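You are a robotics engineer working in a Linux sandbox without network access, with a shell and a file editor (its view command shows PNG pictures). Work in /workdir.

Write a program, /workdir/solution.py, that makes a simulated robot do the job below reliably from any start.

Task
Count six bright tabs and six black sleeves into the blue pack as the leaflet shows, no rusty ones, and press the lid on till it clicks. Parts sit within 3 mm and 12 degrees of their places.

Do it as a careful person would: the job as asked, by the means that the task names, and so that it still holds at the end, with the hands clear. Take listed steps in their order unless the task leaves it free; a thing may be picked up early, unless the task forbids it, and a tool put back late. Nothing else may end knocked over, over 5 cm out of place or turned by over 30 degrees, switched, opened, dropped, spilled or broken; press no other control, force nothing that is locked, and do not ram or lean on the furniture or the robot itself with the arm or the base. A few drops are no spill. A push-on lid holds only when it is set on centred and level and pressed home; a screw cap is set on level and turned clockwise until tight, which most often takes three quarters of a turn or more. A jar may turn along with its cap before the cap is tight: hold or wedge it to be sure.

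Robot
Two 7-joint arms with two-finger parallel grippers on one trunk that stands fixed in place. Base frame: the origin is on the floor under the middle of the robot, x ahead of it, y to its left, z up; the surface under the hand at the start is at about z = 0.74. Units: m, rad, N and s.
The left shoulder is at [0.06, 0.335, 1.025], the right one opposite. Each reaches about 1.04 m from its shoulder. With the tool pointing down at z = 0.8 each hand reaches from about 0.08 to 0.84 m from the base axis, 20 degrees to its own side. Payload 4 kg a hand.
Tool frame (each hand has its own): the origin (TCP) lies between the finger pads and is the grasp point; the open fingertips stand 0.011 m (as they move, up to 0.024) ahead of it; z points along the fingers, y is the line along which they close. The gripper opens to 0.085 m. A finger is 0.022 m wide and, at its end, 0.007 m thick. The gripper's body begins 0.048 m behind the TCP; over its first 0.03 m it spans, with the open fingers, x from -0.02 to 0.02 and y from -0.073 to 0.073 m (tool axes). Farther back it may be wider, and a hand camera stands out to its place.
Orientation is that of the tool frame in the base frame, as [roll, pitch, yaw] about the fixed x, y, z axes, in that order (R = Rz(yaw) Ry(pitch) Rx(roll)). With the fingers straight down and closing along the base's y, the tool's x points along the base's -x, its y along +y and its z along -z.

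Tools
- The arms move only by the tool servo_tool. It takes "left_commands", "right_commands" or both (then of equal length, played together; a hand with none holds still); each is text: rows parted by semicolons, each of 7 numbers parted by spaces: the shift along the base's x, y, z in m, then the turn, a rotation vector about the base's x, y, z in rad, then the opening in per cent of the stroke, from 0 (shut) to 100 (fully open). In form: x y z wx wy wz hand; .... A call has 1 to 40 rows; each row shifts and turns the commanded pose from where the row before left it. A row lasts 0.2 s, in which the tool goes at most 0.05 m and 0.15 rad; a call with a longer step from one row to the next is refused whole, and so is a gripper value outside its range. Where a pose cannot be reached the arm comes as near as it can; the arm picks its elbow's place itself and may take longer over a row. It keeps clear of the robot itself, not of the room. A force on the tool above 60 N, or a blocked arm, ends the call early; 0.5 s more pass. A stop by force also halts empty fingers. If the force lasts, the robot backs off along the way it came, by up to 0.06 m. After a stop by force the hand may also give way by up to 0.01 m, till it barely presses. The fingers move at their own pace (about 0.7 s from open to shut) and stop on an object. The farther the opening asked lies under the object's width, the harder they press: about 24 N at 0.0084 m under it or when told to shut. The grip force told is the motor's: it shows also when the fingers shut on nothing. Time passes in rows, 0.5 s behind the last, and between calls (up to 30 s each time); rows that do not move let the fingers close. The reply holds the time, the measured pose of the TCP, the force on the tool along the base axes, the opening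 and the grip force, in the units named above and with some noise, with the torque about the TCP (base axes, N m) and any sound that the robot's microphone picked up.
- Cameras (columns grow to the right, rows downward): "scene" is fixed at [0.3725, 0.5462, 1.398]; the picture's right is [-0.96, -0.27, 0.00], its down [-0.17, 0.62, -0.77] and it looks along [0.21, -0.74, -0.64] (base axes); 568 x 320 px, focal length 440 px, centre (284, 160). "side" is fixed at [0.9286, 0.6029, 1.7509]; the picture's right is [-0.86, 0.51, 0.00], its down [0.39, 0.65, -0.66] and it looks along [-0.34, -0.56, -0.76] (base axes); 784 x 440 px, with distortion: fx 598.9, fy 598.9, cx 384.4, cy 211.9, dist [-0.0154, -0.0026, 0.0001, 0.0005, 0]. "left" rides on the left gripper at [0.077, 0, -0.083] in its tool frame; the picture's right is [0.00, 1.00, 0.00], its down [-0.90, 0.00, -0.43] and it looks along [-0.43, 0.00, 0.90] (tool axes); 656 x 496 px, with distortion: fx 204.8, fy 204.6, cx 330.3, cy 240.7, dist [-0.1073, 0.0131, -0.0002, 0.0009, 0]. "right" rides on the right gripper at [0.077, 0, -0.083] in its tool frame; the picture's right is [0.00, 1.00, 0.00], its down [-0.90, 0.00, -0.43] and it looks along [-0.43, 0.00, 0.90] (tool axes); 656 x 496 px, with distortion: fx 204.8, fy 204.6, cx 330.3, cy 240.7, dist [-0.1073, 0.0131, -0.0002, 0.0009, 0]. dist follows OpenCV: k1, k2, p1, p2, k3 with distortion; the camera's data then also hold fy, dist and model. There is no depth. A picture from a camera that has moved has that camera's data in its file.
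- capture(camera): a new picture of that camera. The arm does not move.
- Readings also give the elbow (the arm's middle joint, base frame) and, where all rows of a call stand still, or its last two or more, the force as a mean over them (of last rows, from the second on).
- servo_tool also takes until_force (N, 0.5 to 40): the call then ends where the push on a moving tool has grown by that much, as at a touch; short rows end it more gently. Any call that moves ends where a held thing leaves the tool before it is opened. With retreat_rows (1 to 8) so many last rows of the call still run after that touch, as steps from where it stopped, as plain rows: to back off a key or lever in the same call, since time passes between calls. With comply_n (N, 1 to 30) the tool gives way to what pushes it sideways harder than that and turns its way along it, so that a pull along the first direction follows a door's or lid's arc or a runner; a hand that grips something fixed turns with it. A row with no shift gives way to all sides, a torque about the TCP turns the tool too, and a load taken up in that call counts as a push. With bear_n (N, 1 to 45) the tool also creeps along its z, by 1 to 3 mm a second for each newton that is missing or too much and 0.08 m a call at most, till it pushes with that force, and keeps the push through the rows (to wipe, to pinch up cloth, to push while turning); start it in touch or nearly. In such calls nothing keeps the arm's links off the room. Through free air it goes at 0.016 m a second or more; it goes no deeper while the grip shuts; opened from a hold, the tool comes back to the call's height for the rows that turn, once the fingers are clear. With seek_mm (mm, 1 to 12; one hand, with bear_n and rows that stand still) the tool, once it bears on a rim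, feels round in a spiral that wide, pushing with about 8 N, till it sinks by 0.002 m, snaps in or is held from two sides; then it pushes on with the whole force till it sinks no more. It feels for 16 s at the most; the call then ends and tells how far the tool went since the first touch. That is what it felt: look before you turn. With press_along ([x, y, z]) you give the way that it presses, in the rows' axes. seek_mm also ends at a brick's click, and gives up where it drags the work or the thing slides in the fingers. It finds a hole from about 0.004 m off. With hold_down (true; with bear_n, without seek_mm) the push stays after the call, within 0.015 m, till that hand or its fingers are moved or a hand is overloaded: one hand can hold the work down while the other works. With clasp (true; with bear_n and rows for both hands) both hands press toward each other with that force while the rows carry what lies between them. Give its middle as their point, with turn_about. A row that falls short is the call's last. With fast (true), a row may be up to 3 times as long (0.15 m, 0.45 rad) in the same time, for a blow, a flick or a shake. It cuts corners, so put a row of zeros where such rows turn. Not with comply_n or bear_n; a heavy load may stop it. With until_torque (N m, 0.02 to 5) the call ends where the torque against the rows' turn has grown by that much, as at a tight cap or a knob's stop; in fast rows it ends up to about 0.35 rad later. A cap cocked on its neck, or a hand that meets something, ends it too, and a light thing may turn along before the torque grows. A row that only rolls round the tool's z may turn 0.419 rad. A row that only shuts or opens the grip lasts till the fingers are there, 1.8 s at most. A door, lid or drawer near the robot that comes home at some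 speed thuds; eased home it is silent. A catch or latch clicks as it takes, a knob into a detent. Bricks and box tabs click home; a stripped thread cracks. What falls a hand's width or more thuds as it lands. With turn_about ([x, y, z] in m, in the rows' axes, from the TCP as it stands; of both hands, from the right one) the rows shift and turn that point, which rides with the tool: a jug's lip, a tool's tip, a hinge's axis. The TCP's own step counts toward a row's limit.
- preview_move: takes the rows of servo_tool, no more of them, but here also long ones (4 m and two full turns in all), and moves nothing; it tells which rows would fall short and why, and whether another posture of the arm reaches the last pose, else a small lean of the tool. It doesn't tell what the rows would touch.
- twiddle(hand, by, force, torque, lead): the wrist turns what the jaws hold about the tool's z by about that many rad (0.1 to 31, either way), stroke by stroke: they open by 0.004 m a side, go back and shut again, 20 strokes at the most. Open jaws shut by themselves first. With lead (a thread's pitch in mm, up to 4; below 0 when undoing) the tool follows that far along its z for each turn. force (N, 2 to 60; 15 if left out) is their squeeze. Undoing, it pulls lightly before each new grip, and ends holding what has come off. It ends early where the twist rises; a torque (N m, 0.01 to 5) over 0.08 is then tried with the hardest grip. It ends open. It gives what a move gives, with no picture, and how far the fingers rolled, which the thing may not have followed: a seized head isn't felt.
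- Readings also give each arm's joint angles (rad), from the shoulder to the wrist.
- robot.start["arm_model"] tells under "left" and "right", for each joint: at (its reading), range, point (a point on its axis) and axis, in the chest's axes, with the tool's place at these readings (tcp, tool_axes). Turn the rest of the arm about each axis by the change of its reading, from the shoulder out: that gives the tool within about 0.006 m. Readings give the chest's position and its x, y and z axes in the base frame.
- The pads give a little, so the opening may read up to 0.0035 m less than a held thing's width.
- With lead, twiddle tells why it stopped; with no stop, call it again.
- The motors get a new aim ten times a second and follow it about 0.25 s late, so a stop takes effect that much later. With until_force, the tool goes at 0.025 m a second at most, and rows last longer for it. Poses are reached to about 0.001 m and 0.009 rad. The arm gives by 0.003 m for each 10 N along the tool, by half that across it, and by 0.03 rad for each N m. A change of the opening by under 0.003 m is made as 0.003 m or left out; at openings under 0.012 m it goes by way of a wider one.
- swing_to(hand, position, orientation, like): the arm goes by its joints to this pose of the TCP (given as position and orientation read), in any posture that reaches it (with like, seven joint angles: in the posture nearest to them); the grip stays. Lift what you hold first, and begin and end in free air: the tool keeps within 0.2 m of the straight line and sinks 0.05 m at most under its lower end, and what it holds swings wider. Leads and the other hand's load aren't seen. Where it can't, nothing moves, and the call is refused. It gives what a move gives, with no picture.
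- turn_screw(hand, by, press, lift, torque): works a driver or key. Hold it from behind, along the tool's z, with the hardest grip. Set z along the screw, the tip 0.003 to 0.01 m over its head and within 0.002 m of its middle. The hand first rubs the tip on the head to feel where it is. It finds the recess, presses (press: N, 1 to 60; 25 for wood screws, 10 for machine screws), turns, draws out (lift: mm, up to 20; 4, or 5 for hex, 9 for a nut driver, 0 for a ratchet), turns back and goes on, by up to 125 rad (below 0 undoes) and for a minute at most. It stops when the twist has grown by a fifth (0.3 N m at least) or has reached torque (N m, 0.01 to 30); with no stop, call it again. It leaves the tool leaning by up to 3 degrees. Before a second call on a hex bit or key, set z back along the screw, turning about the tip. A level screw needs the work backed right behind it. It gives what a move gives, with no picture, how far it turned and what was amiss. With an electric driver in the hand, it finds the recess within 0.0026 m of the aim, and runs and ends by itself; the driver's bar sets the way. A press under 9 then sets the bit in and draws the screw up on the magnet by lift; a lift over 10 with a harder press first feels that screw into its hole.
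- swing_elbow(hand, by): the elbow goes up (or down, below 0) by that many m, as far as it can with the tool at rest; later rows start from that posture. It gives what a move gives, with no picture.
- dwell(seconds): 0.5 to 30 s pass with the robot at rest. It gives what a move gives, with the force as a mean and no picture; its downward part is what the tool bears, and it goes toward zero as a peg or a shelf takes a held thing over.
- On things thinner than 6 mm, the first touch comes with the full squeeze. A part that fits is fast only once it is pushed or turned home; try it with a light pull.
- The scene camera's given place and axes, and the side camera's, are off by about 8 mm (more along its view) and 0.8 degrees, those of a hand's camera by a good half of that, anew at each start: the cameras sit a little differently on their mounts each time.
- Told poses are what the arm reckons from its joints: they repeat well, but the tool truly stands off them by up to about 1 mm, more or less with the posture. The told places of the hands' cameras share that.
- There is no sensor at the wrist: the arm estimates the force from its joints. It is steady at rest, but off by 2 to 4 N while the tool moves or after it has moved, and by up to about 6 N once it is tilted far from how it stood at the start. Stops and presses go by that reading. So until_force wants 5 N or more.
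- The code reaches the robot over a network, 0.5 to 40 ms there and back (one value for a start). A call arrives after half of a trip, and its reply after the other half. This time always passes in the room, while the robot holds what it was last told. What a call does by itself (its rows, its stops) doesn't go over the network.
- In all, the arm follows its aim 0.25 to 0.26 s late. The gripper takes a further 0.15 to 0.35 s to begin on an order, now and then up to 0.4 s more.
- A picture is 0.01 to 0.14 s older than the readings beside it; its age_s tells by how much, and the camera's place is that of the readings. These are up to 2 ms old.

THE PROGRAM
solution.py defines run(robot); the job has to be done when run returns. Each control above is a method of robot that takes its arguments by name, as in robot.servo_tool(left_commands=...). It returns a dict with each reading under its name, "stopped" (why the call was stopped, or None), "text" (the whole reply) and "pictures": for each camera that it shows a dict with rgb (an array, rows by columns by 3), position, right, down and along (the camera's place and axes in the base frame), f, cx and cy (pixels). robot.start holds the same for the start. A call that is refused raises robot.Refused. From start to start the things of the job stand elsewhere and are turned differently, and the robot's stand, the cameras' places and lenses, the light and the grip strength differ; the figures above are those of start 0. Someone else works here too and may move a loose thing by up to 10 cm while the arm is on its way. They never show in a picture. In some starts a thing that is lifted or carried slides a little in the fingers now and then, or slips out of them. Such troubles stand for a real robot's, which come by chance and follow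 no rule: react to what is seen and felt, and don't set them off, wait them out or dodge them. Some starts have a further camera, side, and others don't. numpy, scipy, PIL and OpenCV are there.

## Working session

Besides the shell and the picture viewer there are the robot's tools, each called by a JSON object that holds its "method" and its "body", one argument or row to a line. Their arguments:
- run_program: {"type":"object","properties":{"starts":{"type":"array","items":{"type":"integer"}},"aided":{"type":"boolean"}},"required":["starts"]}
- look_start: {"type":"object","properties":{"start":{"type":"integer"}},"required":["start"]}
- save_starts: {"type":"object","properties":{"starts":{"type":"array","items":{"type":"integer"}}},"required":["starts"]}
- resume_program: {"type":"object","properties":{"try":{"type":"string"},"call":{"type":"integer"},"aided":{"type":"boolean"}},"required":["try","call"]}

Start 0 reads:
time_s: 0.0
left_position: [0.4434, 0.1214, 1.0691]
left_orientation: [-3.141, 0.0, -3.141]
left_force: [0.0, 0.0, 0.0]
left_moment: [0.0, 0.0, 0.0]
left_finger_gap: 0.0851
left_grasp_force: 0.1
left_joint angles: [0.045, 0.377, -0.67, 1.403, 0.232, 1.442, 2.431]
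left_elbow: [0.2109, 0.3301, 1.4169]
right_position: [0.4152, -0.1983, 1.0806]
right_orientation: [-3.141, 0.001, 3.141]
right_force: [0.0, 0.0, 0.0]
right_moment: [0.0, 0.0, 0.0]
right_finger_gap: 0.0851
right_grasp_force: 0.0
right_joint angles: [-0.443, 0.316, -1.079, 1.543, 0.281, 1.449, 2.492]
right_elbow: [0.1698, -0.392, 1.4261]
chest position: [-0.0, 0.0001, 1.0247]
chest axes: [[1.0, 0.0, 0.0], [0.0, 1.0, 0.0], [0.0, 0.0, 1.0]]
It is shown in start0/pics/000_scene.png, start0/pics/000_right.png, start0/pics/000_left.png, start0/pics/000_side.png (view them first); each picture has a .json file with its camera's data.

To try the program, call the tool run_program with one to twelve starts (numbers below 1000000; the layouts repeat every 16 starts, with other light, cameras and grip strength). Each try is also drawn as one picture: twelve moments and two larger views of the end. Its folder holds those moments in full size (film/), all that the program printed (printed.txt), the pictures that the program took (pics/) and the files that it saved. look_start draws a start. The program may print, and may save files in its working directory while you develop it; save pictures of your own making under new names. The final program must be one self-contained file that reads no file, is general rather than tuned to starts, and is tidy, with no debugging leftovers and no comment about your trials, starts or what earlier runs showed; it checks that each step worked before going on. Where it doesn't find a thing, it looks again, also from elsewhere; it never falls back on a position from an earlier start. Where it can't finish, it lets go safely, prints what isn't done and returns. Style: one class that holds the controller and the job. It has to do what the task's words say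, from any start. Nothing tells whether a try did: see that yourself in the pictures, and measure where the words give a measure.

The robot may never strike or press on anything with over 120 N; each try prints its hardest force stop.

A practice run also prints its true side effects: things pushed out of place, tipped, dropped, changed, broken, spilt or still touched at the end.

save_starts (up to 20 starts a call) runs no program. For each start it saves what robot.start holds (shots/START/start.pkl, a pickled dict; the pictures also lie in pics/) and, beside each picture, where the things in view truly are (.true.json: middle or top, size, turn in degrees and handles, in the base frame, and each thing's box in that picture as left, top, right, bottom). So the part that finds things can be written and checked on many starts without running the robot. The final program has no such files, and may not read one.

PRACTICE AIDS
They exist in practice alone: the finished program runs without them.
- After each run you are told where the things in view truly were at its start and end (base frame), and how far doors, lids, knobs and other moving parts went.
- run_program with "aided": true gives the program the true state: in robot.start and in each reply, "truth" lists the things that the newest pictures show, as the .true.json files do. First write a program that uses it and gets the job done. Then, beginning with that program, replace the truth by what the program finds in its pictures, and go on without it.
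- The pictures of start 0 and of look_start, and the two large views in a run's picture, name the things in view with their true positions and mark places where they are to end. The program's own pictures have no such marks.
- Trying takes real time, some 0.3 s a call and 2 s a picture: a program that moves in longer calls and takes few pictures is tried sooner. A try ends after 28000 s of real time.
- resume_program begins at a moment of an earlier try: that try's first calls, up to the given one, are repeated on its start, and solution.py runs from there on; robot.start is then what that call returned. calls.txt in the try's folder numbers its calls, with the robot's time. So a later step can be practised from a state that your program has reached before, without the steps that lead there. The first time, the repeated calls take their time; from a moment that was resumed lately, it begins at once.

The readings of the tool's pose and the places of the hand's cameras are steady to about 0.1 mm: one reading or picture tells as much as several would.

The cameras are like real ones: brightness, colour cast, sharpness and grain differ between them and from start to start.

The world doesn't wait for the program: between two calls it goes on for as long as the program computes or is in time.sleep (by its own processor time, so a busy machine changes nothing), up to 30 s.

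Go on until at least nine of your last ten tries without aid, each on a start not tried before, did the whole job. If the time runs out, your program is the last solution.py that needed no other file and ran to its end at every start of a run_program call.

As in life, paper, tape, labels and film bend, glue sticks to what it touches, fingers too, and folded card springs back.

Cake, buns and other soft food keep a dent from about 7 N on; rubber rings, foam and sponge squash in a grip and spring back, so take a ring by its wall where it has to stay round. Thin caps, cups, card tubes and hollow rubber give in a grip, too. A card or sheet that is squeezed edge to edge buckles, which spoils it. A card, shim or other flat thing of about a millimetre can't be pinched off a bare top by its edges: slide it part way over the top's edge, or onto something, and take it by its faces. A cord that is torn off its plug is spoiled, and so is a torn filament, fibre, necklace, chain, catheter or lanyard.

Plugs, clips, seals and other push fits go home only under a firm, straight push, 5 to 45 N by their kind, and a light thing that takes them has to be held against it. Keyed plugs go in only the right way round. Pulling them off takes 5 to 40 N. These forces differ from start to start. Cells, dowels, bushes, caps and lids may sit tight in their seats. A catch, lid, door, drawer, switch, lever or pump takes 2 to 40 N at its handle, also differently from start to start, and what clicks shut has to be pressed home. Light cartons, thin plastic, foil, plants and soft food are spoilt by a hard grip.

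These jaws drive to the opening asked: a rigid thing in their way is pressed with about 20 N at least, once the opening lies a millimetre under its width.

```bash
cd /workdir; ls -laR . | head -60; cat start0/pics/*.json | head -150; nproc; free -g; python3 -c "import cv2, scipy, numpy, sys; print(cv2.__version__, scipy.__version__, numpy.__version__, sys.version)"
```

```text
.:
total 16
drwxr-xr-x  4 agent agent 4096 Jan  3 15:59 .
drwxr-xr-x 22 root  root  4096 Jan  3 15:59 ..
drwxr-xr-x  2 agent agent 4096 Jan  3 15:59 pics
drwxr-xr-x  3 agent agent 4096 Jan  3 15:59 start0

./pics:
total 8
drwxr-xr-x 2 agent agent 4096 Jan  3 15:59 .
drwxr-xr-x 4 agent agent 4096 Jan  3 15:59 ..

./start0:
total 12
drwxr-xr-x 3 agent agent 4096 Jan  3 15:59 .
drwxr-xr-x 4 agent agent 4096 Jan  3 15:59 ..
drwxr-xr-x 2 agent agent 4096 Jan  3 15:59 pics

./start0/pics:
total 1588
drwxr-xr-x 2 agent agent   4096 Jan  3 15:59 .
drwxr-xr-x 3 agent agent   4096 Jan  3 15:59 ..
-rw-r--r-- 1 agent agent    276 Jan  1  1970 000_left.json
-rw-r--r-- 1 agent agent 477576 Jan  1  1970 000_left.png
-rw-r--r-- 1 agent agent    277 Jan  1  1970 000_right.json
-rw-r--r-- 1 agent agent 414877 Jan  1  1970 000_right.png
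-rw-r--r-- 1 agent agent    198 Jan  1  1970 000_scene.json
-rw-r--r-- 1 agent agent 247820 Jan  1  1970 000_scene.png
-rw-r--r-- 1 agent agent    276 Jan  1  1970 000_side.json
-rw-r--r-- 1 agent agent 451962 Jan  1  1970 000_side.png
{"position": [0.3661, 0.1222, 1.1512], "right": [-0.0014, 1.0, -0.0012], "down": [0.9024, 0.0018, 0.4309], "along": [0.4309, -0.0004, -0.9024], "f": 204.8, "cx": 330.3, "cy": 240.7, "fy": 204.6, "dist": [-0.1073, 0.0131, -0.0002, 0.0009, 0], "model": "radial", "age_s": 0.019}{"position": [0.3397, -0.1985, 1.1616], "right": [-0.0011, 1.0, -0.0014], "down": [0.9021, 0.0015, 0.4316], "along": [0.4316, -0.0008, -0.9021], "f": 204.8, "cx": 330.3, "cy": 240.7, "fy": 204.6, "dist": [-0.1073, 0.0131, -0.0002, 0.0009, 0], "model": "radial", "age_s": 0.027}{"position": [0.3725, 0.5462, 1.398], "right": [-0.9621, -0.2728, 0.0], "down": [-0.1745, 0.6154, -0.7686], "along": [0.2097, -0.7395, -0.6397], "f": 439.6, "cx": 284.0, "cy": 160.0, "age_s": 0.012}{"position": [0.9286, 0.6029, 1.7509], "right": [-0.8574, 0.5147, 0.0], "down": [0.3889, 0.6479, -0.655], "along": [-0.3371, -0.5616, -0.7556], "f": 598.9, "cx": 384.4, "cy": 211.9, "fy": 598.9, "dist": [-0.0154, -0.0026, 0.0001, 0.0005, 0], "model": "radial", "age_s": 0.047}2
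               total        used        free      shared  buff/cache   available
Mem:               3           0           3           0           0           3
Swap:              0           0           0
4.12.0 1.16.1 2.3.5 3.13.15 (main, Aug  5 2026, 12:25:43) [GCC 15.3.0]
```

View /workdir/start0/pics/000_scene.png

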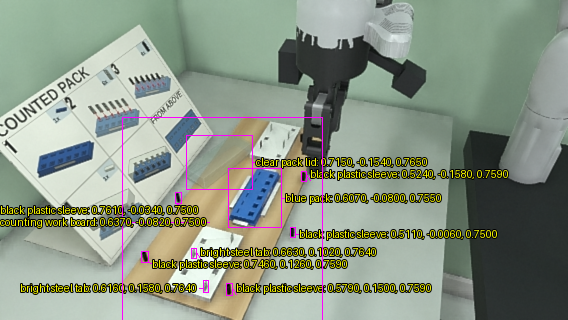

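View /workdir/start0/pics/000_right.png

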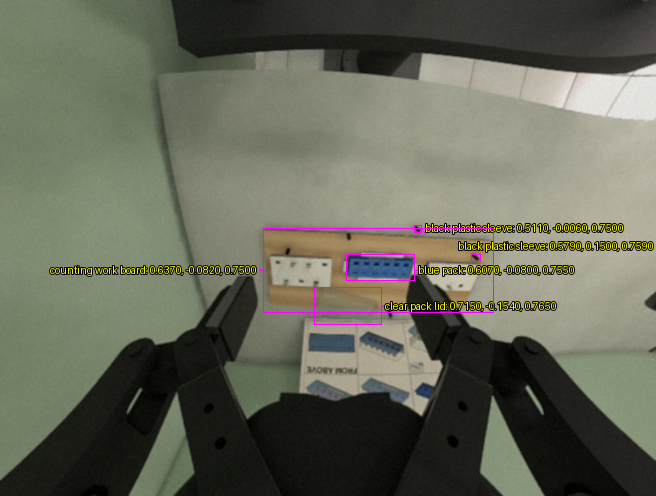

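View /workdir/start0/pics/000_left.png

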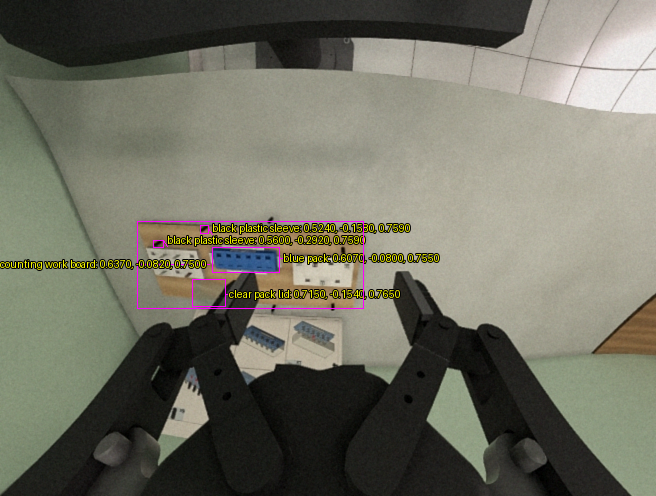

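View /workdir/start0/pics/000_side.png

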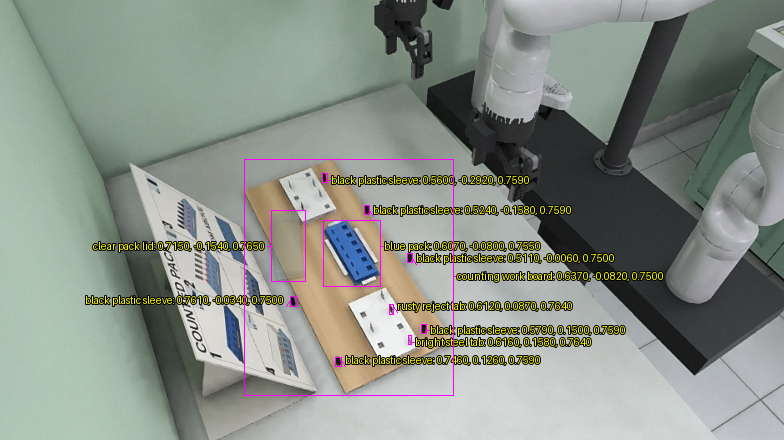

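{"method": "save_starts", "body": {
  "starts": [0,1,2,3,4,5,6,7,8,9,10,11,12,13,14,15]
}}

```text
shots/0: start.pkl, pics/000_scene.true.json, pics/000_right.true.json, pics/000_left.true.json, pics/000_side.true.json
shots/1: start.pkl, pics/000_scene.true.json, pics/000_right.true.json, pics/000_left.true.json, pics/000_side.true.json
shots/2: start.pkl, pics/000_scene.true.json, pics/000_right.true.json, pics/000_left.true.json, pics/000_side.true.json
shots/3: start.pkl, pics/000_scene.true.json, pics/000_right.true.json, pics/000_left.true.json, pics/000_side.true.json
shots/4: start.pkl, pics/000_scene.true.json, pics/000_right.true.json, pics/000_left.true.json, pics/000_side.true.json
shots/5: start.pkl, pics/000_scene.true.json, pics/000_right.true.json, pics/000_left.true.json, pics/000_side.true.json
shots/6: start.pkl, pics/000_scene.true.json, pics/000_right.true.json, pics/000_left.true.json, pics/000_side.true.json
shots/7: start.pkl, pics/000_scene.true.json, pics/000_right.true.json, pics/000_left.true.json, pics/000_side.true.json
shots/8: start.pkl, pics/000_scene.true.json, pics/000_right.true.json, pics/000_left.true.json, pics/000_side.true.json
shots/9: start.pkl, pics/000_scene.true.json, pics/000_right.true.json, pics/000_left.true.json, pics/000_side.true.json
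shots/10: start.pkl, pics/000_scene.true.json, pics/000_right.true.json, pics/000_left.true.json, pics/000_side.true.json
shots/11: start.pkl, pics/000_scene.true.json, pics/000_right.true.json, pics/000_left.true.json, pics/000_side.true.json
shots/12: start.pkl, pics/000_scene.true.json, pics/000_right.true.json, pics/000_left.true.json, pics/000_side.true.json
shots/13: start.pkl, pics/000_scene.true.json, pics/000_right.true.json, pics/000_left.true.json, pics/000_side.true.json
shots/14: start.pkl, pics/000_scene.true.json, pics/000_right.true.json, pics/000_left.true.json, pics/000_side.true.json
shots/15: start.pkl, pics/000_scene.true.json, pics/000_right.true.json, pics/000_left.true.json, pics/000_side.true.json
```

```bash
cd /workdir; ls -R shots/0; for c in scene right left side; do echo $c; cat shots/0/pics/000_$c.true.json; echo; done; python3 -c "
import pickle
d=pickle.load(open('shots/0/start.pkl','rb'))
for k,v in d.items():
    if k=='pictures':
        for c,p in v.items(): print(c,{a:(b if a!='rgb' else b.shape) for a,b in p.items()})
    else: print(k,v)
"
```

```text
shots/0:
pics
start.pkl

shots/0/pics:
000_left.json
000_left.png
000_left.true.json
000_right.json
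000_right.png
000_right.true.json
000_scene.json
000_scene.png
000_scene.true.json
000_side.json
000_side.png
000_side.true.json
scene
{"time_s": 0.0, "things": [{"name": "bright steel tab", "centre": [0.616, 0.158, 0.764], "size": [0.01, 0.001, 0.026], "yaw": -93.0, "tilt": 0, "foot_top_z": [0.751, 0.777], "box": [203, 280, 208, 292]}, {"name": "black plastic sleeve", "centre": [0.746, 0.126, 0.759], "size": [0.01, 0.008, 0.021], "yaw": 126.0, "tilt": 0, "foot_top_z": [0.749, 0.77], "box": [141, 251, 148, 262]}, {"name": "black plastic sleeve", "centre": [0.511, -0.006, 0.75], "size": [0.01, 0.008, 0.021], "yaw": -22.0, "tilt": 0, "foot_top_z": [0.74, 0.761], "box": [290, 227, 295, 237]}, {"name": "bright steel tab", "centre": [0.663, 0.102, 0.764], "size": [0.01, 0.001, 0.026], "yaw": -93.0, "tilt": 0, "foot_top_z": [0.751, 0.777], "box": [191, 248, 196, 258]}, {"name": "black plastic sleeve", "centre": [0.579, 0.15, 0.759], "size": [0.01, 0.008, 0.021], "yaw": -87.0, "tilt": 0, "foot_top_z": [0.749, 0.77], "box": [226, 283, 232, 295]}, {"name": "black plastic sleeve", "centre": [0.761, -0.034, 0.75], "size": [0.01, 0.008, 0.021], "yaw": -63.0, "tilt": 0, "foot_top_z": [0.74, 0.761], "box": [175, 192, 181, 203]}, {"name": "black plastic sleeve", "centre": [0.56, -0.292, 0.759], "size": [0.01, 0.008, 0.021], "yaw": -106.0, "tilt": 0, "foot_top_z": [0.749, 0.77]}, {"name": "black plastic sleeve", "centre": [0.524, -0.158, 0.759], "size": [0.01, 0.008, 0.021], "yaw": -37.0, "tilt": 0, "foot_top_z": [0.749, 0.77], "box": [301, 171, 306, 181]}, {"name": "clear pack lid", "centre": [0.715, -0.154, 0.765], "size": [0.155, 0.057, 0.032], "yaw": -112.0, "tilt": 0, "foot_top_z": [0.749, 0.781], "box": [186, 135, 252, 189]}, {"name": "rusty reject tab", "centre": [0.612, 0.087, 0.764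], "size": [0.01, 0.001, 0.026], "yaw": -93.0, "tilt": 0, "foot_top_z": [0.751, 0.777]}, {"name": "blue pack", "centre": [0.607, -0.08, 0.755], "size": [0.155, 0.057, 0.013], "yaw": -93.0, "tilt": 0, "foot_top_z": [0.749, 0.762], "box": [228, 168, 281, 227]}, {"name": "counting work board", "centre": [0.637, -0.082, 0.75], "size": [0.54, 0.22, 0.02], "yaw": -93.0, "tilt": 0, "foot_top_z": [0.74, 0.76], "box": [122, 117, 322, 320]}]}
right
{"time_s": 0.0, "things": [{"name": "bright steel tab", "centre": [0.616, 0.158, 0.764], "size": [0.01, 0.001, 0.026], "yaw": -93.0, "tilt": 0, "foot_top_z": [0.751, 0.777]}, {"name": "black plastic sleeve", "centre": [0.746, 0.126, 0.759], "size": [0.01, 0.008, 0.021], "yaw": 126.0, "tilt": 0, "foot_top_z": [0.749, 0.77]}, {"name": "black plastic sleeve", "centre": [0.511, -0.006, 0.75], "size": [0.01, 0.008, 0.021], "yaw": -22.0, "tilt": 0, "foot_top_z": [0.74, 0.761], "box": [414, 225, 421, 232]}, {"name": "bright steel tab", "centre": [0.663, 0.102, 0.764], "size": [0.01, 0.001, 0.026], "yaw": -93.0, "tilt": 0, "foot_top_z": [0.751, 0.777]}, {"name": "black plastic sleeve", "centre": [0.579, 0.15, 0.759], "size": [0.01, 0.008, 0.021], "yaw": -87.0, "tilt": 0, "foot_top_z": [0.749, 0.77], "box": [471, 254, 480, 261]}, {"name": "black plastic sleeve", "centre": [0.761, -0.034, 0.75], "size": [0.01, 0.008, 0.021], "yaw": -63.0, "tilt": 0, "foot_top_z": [0.74, 0.761]}, {"name": "black plastic sleeve", "centre": [0.56, -0.292, 0.759], "size": [0.01, 0.008, 0.021], "yaw": -106.0, "tilt": 0, "foot_top_z": [0.749, 0.77]}, {"name": "black plastic sleeve", "centre": [0.524, -0.158, 0.759], "size": [0.01, 0.008, 0.021], "yaw": -37.0, "tilt": 0, "foot_top_z": [0.749, 0.77]}, {"name": "clear pack lid", "centre": [0.715, -0.154, 0.765], "size": [0.155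, 0.057, 0.032], "yaw": -112.0, "tilt": 0, "foot_top_z": [0.749, 0.781], "box": [314, 287, 381, 324]}, {"name": "rusty reject tab", "centre": [0.612, 0.087, 0.764], "size": [0.01, 0.001, 0.026], "yaw": -93.0, "tilt": 0, "foot_top_z": [0.751, 0.777]}, {"name": "blue pack", "centre": [0.607, -0.08, 0.755], "size": [0.155, 0.057, 0.013], "yaw": -93.0, "tilt": 0, "foot_top_z": [0.749, 0.762], "box": [346, 254, 414, 280]}, {"name": "counting work board", "centre": [0.637, -0.082, 0.75], "size": [0.54, 0.22, 0.02], "yaw": -93.0, "tilt": 0, "foot_top_z": [0.74, 0.76], "box": [263, 228, 493, 312]}]}
left
{"time_s": 0.0, "things": [{"name": "bright steel tab", "centre": [0.616, 0.158, 0.764], "size": [0.01, 0.001, 0.026], "yaw": -93.0, "tilt": 0, "foot_top_z": [0.751, 0.777]}, {"name": "black plastic sleeve", "centre": [0.746, 0.126, 0.759], "size": [0.01, 0.008, 0.021], "yaw": 126.0, "tilt": 0, "foot_top_z": [0.749, 0.77]}, {"name": "black plastic sleeve", "centre": [0.511, -0.006, 0.75], "size": [0.01, 0.008, 0.021], "yaw": -22.0, "tilt": 0, "foot_top_z": [0.74, 0.761]}, {"name": "bright steel tab", "centre": [0.663, 0.102, 0.764], "size": [0.01, 0.001, 0.026], "yaw": -93.0, "tilt": 0, "foot_top_z": [0.751, 0.777]}, {"name": "black plastic sleeve", "centre": [0.579, 0.15, 0.759], "size": [0.01, 0.008, 0.021], "yaw": -87.0, "tilt": 0, "foot_top_z": [0.749, 0.77]}, {"name": "black plastic sleeve", "centre": [0.761, -0.034, 0.75], "size": [0.01, 0.008, 0.021], "yaw": -63.0, "tilt": 0, "foot_top_z": [0.74, 0.761]}, {"name": "black plastic sleeve", "centre": [0.56, -0.292, 0.759], "size": [0.01, 0.008, 0.021], "yaw": -106.0, "tilt": 0, "foot_top_z": [0.749, 0.77], "box": [153, 240, 163, 247]}, {"name": "black plastic sleeve", "centre": [0.524, -0.158, 0.759], "size": [0.01, 0.008, 0.021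], "yaw": -37.0, "tilt": 0, "foot_top_z": [0.749, 0.77], "box": [200, 225, 208, 233]}, {"name": "clear pack lid", "centre": [0.715, -0.154, 0.765], "size": [0.155, 0.057, 0.032], "yaw": -112.0, "tilt": 0, "foot_top_z": [0.749, 0.781], "box": [192, 279, 225, 306]}, {"name": "rusty reject tab", "centre": [0.612, 0.087, 0.764], "size": [0.01, 0.001, 0.026], "yaw": -93.0, "tilt": 0, "foot_top_z": [0.751, 0.777]}, {"name": "blue pack", "centre": [0.607, -0.08, 0.755], "size": [0.155, 0.057, 0.013], "yaw": -93.0, "tilt": 0, "foot_top_z": [0.749, 0.762], "box": [212, 247, 279, 272]}, {"name": "counting work board", "centre": [0.637, -0.082, 0.75], "size": [0.54, 0.22, 0.02], "yaw": -93.0, "tilt": 0, "foot_top_z": [0.74, 0.76], "box": [137, 221, 363, 308]}]}
side
{"time_s": 0.0, "things": [{"name": "bright steel tab", "centre": [0.616, 0.158, 0.764], "size": [0.01, 0.001, 0.026], "yaw": -93.0, "tilt": 0, "foot_top_z": [0.751, 0.777], "box": [408, 335, 411, 344]}, {"name": "black plastic sleeve", "centre": [0.746, 0.126, 0.759], "size": [0.01, 0.008, 0.021], "yaw": 126.0, "tilt": 0, "foot_top_z": [0.749, 0.77], "box": [335, 357, 341, 366]}, {"name": "black plastic sleeve", "centre": [0.511, -0.006, 0.75], "size": [0.01, 0.008, 0.021], "yaw": -22.0, "tilt": 0, "foot_top_z": [0.74, 0.761], "box": [407, 253, 412, 262]}, {"name": "bright steel tab", "centre": [0.663, 0.102, 0.764], "size": [0.01, 0.001, 0.026], "yaw": -93.0, "tilt": 0, "foot_top_z": [0.751, 0.777]}, {"name": "black plastic sleeve", "centre": [0.579, 0.15, 0.759], "size": [0.01, 0.008, 0.021], "yaw": -87.0, "tilt": 0, "foot_top_z": [0.749, 0.77], "box": [421, 324, 426, 333]}, {"name": "black plastic sleeve", "centre": [0.761, -0.034, 0.75], "size": [0.01, 0.008, 0.021], "yaw": -63.0, "tilt": 0, "foot_top_z": [0.74, 0.761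], "box": [290, 296, 296, 306]}, {"name": "black plastic sleeve", "centre": [0.56, -0.292, 0.759], "size": [0.01, 0.008, 0.021], "yaw": -106.0, "tilt": 0, "foot_top_z": [0.749, 0.77], "box": [322, 173, 327, 182]}, {"name": "black plastic sleeve", "centre": [0.524, -0.158, 0.759], "size": [0.01, 0.008, 0.021], "yaw": -37.0, "tilt": 0, "foot_top_z": [0.749, 0.77], "box": [364, 205, 369, 214]}, {"name": "clear pack lid", "centre": [0.715, -0.154, 0.765], "size": [0.155, 0.057, 0.032], "yaw": -112.0, "tilt": 0, "foot_top_z": [0.749, 0.781], "box": [271, 210, 305, 281]}, {"name": "rusty reject tab", "centre": [0.612, 0.087, 0.764], "size": [0.01, 0.001, 0.026], "yaw": -93.0, "tilt": 0, "foot_top_z": [0.751, 0.777], "box": [389, 304, 393, 314]}, {"name": "blue pack", "centre": [0.607, -0.08, 0.755], "size": [0.155, 0.057, 0.013], "yaw": -93.0, "tilt": 0, "foot_top_z": [0.749, 0.762], "box": [323, 220, 380, 286]}, {"name": "counting work board", "centre": [0.637, -0.082, 0.75], "size": [0.54, 0.22, 0.02], "yaw": -93.0, "tilt": 0, "foot_top_z": [0.74, 0.76], "box": [244, 159, 453, 395]}]}
stopped None
text time_s: 0.0
left_position: [0.4434, 0.1214, 1.0691]
left_orientation: [-3.141, 0.0, -3.141]
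left_force: [0.0, 0.0, 0.0]
left_moment: [0.0, 0.0, 0.0]
left_finger_gap: 0.0851
left_grasp_force: 0.1
left_joint angles: [0.045, 0.377, -0.67, 1.403, 0.232, 1.442, 2.431]
left_elbow: [0.2109, 0.3301, 1.4169]
right_position: [0.4152, -0.1983, 1.0806]
right_orientation: [-3.141, 0.001, 3.141]
right_force: [0.0, 0.0, 0.0]
right_moment: [0.0, 0.0, 0.0]
right_finger_gap: 0.0851
right_grasp_force: 0.0
right_joint angles: [-0.443, 0.316, -1.079, 1.543, 0.281, 1.449, 2.492]
right_elbow: [0.1698, -0.392, 1.4261]
chest position: [-0.0, 0.0001, 1.0247]
chest axes: [[1.0, 0.0, 0.0], [0.0, 1.0, 0.0], [0.0, 0.0, 1.0]]
time_s 0.0
left_position [0.4434, 0.1214, 1.0691]
left_orientation [-3.141, 0.0, -3.141]
left_force [0.0, 0.0, 0.0]
left_moment [0.0, 0.0, 0.0]
left_finger_gap 0.0851
left_grasp_force 0.1
left_joint angles [0.045, 0.377, -0.67, 1.403, 0.232, 1.442, 2.431]
left_elbow [0.2109, 0.3301, 1.4169]
right_position [0.4152, -0.1983, 1.0806]
right_orientation [-3.141, 0.001, 3.141]
right_force [0.0, 0.0, 0.0]
right_moment [0.0, 0.0, 0.0]
right_finger_gap 0.0851
right_grasp_force 0.0
right_joint angles [-0.443, 0.316, -1.079, 1.543, 0.281, 1.449, 2.492]
right_elbow [0.1698, -0.392, 1.4261]
chest position [-0.0, 0.0001, 1.0247]
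chest axes [[1.0, 0.0, 0.0], [0.0, 1.0, 0.0], [0.0, 0.0, 1.0]]
scene {'position': array([0.3725, 0.5462, 1.398 ]), 'right': array([-0.9621, -0.2728,  0.    ]), 'down': array([-0.1745,  0.6154, -0.7686]), 'along': array([ 0.2097, -0.7395, -0.6397]), 'f': 439.6, 'cx': 284.0, 'cy': 160.0, 'age_s': 0.012, 'rgb': (320, 568, 3)}
right {'position': array([ 0.3397, -0.1985,  1.1616]), 'right': array([-0.0011,  1.    , -0.0014]), 'down': array([0.9021, 0.0015, 0.4316]), 'along': array([ 4.316e-01, -8.000e-04, -9.021e-01]), 'f': 204.8, 'cx': 330.3, 'cy': 240.7, 'fy': 204.6, 'dist': array([-0.1073,  0.0131, -0.0002,  0.0009,  0.    ]), 'model': 'radial', 'age_s': 0.027, 'rgb': (496, 656, 3)}
left {'position': array([0.3661, 0.1222, 1.1512]), 'right': array([-0.0014,  1.    , -0.0012]), 'down': array([0.9024, 0.0018, 0.4309]), 'along': array([ 4.309e-01, -4.000e-04, -9.024e-01]), 'f': 204.8, 'cx': 330.3, 'cy': 240.7, 'fy': 204.6, 'dist': array([-0.1073,  0.0131, -0.0002,  0.0009,  0.    ]), 'model': 'radial', 'age_s': 0.019, 'rgb': (496, 656, 3)}
side {'position': array([0.9286, 0.6029, 1.7509]), 'right': array([-0.8574,  0.5147,  0.    ]), 'down': array([ 0.3889,  0.6479, -0.655 ]), 'along': array([-0.3371, -0.5616, -0.7556]), 'f': 598.9, 'cx': 384.4, 'cy': 211.9, 'fy': 598.9, 'dist': array([-0.0154, -0.0026,  0.0001,  0.0005,  0.    ]), 'model': 'radial', 'age_s': 0.047, 'rgb': (440, 784, 3)}
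arm_model {'left': {'at': [0.0452, 0.37682, -0.67038, 1.40272, 0.23283, 1.44129, 2.43055], 'range': [[-3.05433, 3.05433], [-2.19911, 2.19911], [-3.05433, 3.05433], [0.03491, 2.53073], [-3.05433, 3.05433], [-2.04204, 2.04204], [-3.05433, 3.05433]], 'point': [[0.06, 0.33, -0.1284], [0.0602, 0.3354, 0.0], [0.1379, 0.3382, 0.1956], [0.2113, 0.3299, 0.3927], [0.364, 0.1902, 0.3673], [0.4435, 0.1215, 0.3536], [0.4434, 0.1213, 0.1862]], 'axis': [[0.0, 0.0, -1.0], [0.0452, 0.999, 0.0], [0.3677, -0.0166, 0.9298], [0.6125, 0.7567, -0.2287], [0.7514, -0.6472, -0.1288], [0.6526, 0.7577, 0.0001], [0.0003, -0.0002, -1.0]], 'slides': [False, False, False, False, False, False, False], 'tcp': [0.4435, 0.1213, 0.0441], 'tool_axes': [[-1.0, 0.0, -0.0003], [0.0, 1.0, -0.0002], [0.0003, -0.0002, -1.0]]}, 'right': {'at': [-0.44401, 0.3166, -1.07861, 1.54339, 0.281, 1.4488, 2.4932], 'range': [[-3.05433, 3.05433], [-2.19911, 2.19911], [-3.05433, 3.05433], [0.03491, 2.53073], [-3.05433, 3.05433], [-2.04204, 2.04204], [-3.05433, 3.05433]], 'point': [[0.06, -0.33, -0.1284], [0.0577, -0.3349, 0.0], [0.1141, -0.3688, 0.1999], [0.1698, -0.3919, 0.4016], [0.3312, -0.262, 0.3781], [0.4149, -0.1984, 0.3653], [0.415, -0.1983, 0.1978]], 'axis': [[0.0, 0.0, 1.0], [0.4295, 0.9031, 0.0], [-0.2812, 0.1338, -0.9503], [-0.5534, 0.7864, 0.2745], [-0.7914, -0.5992, 0.1211], [-0.6037, 0.7972, -0.0008], [-0.001, 0.0002, 1.0]], 'slides': [False, False, False, False, False, False, False], 'tcp': [0.4151, -0.1983, 0.0558], 'tool_axes': [[-1.0, 0.0003, -0.001], [0.0003, 1.0, -0.0002], [0.001, -0.0002, -1.0]]}}
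```

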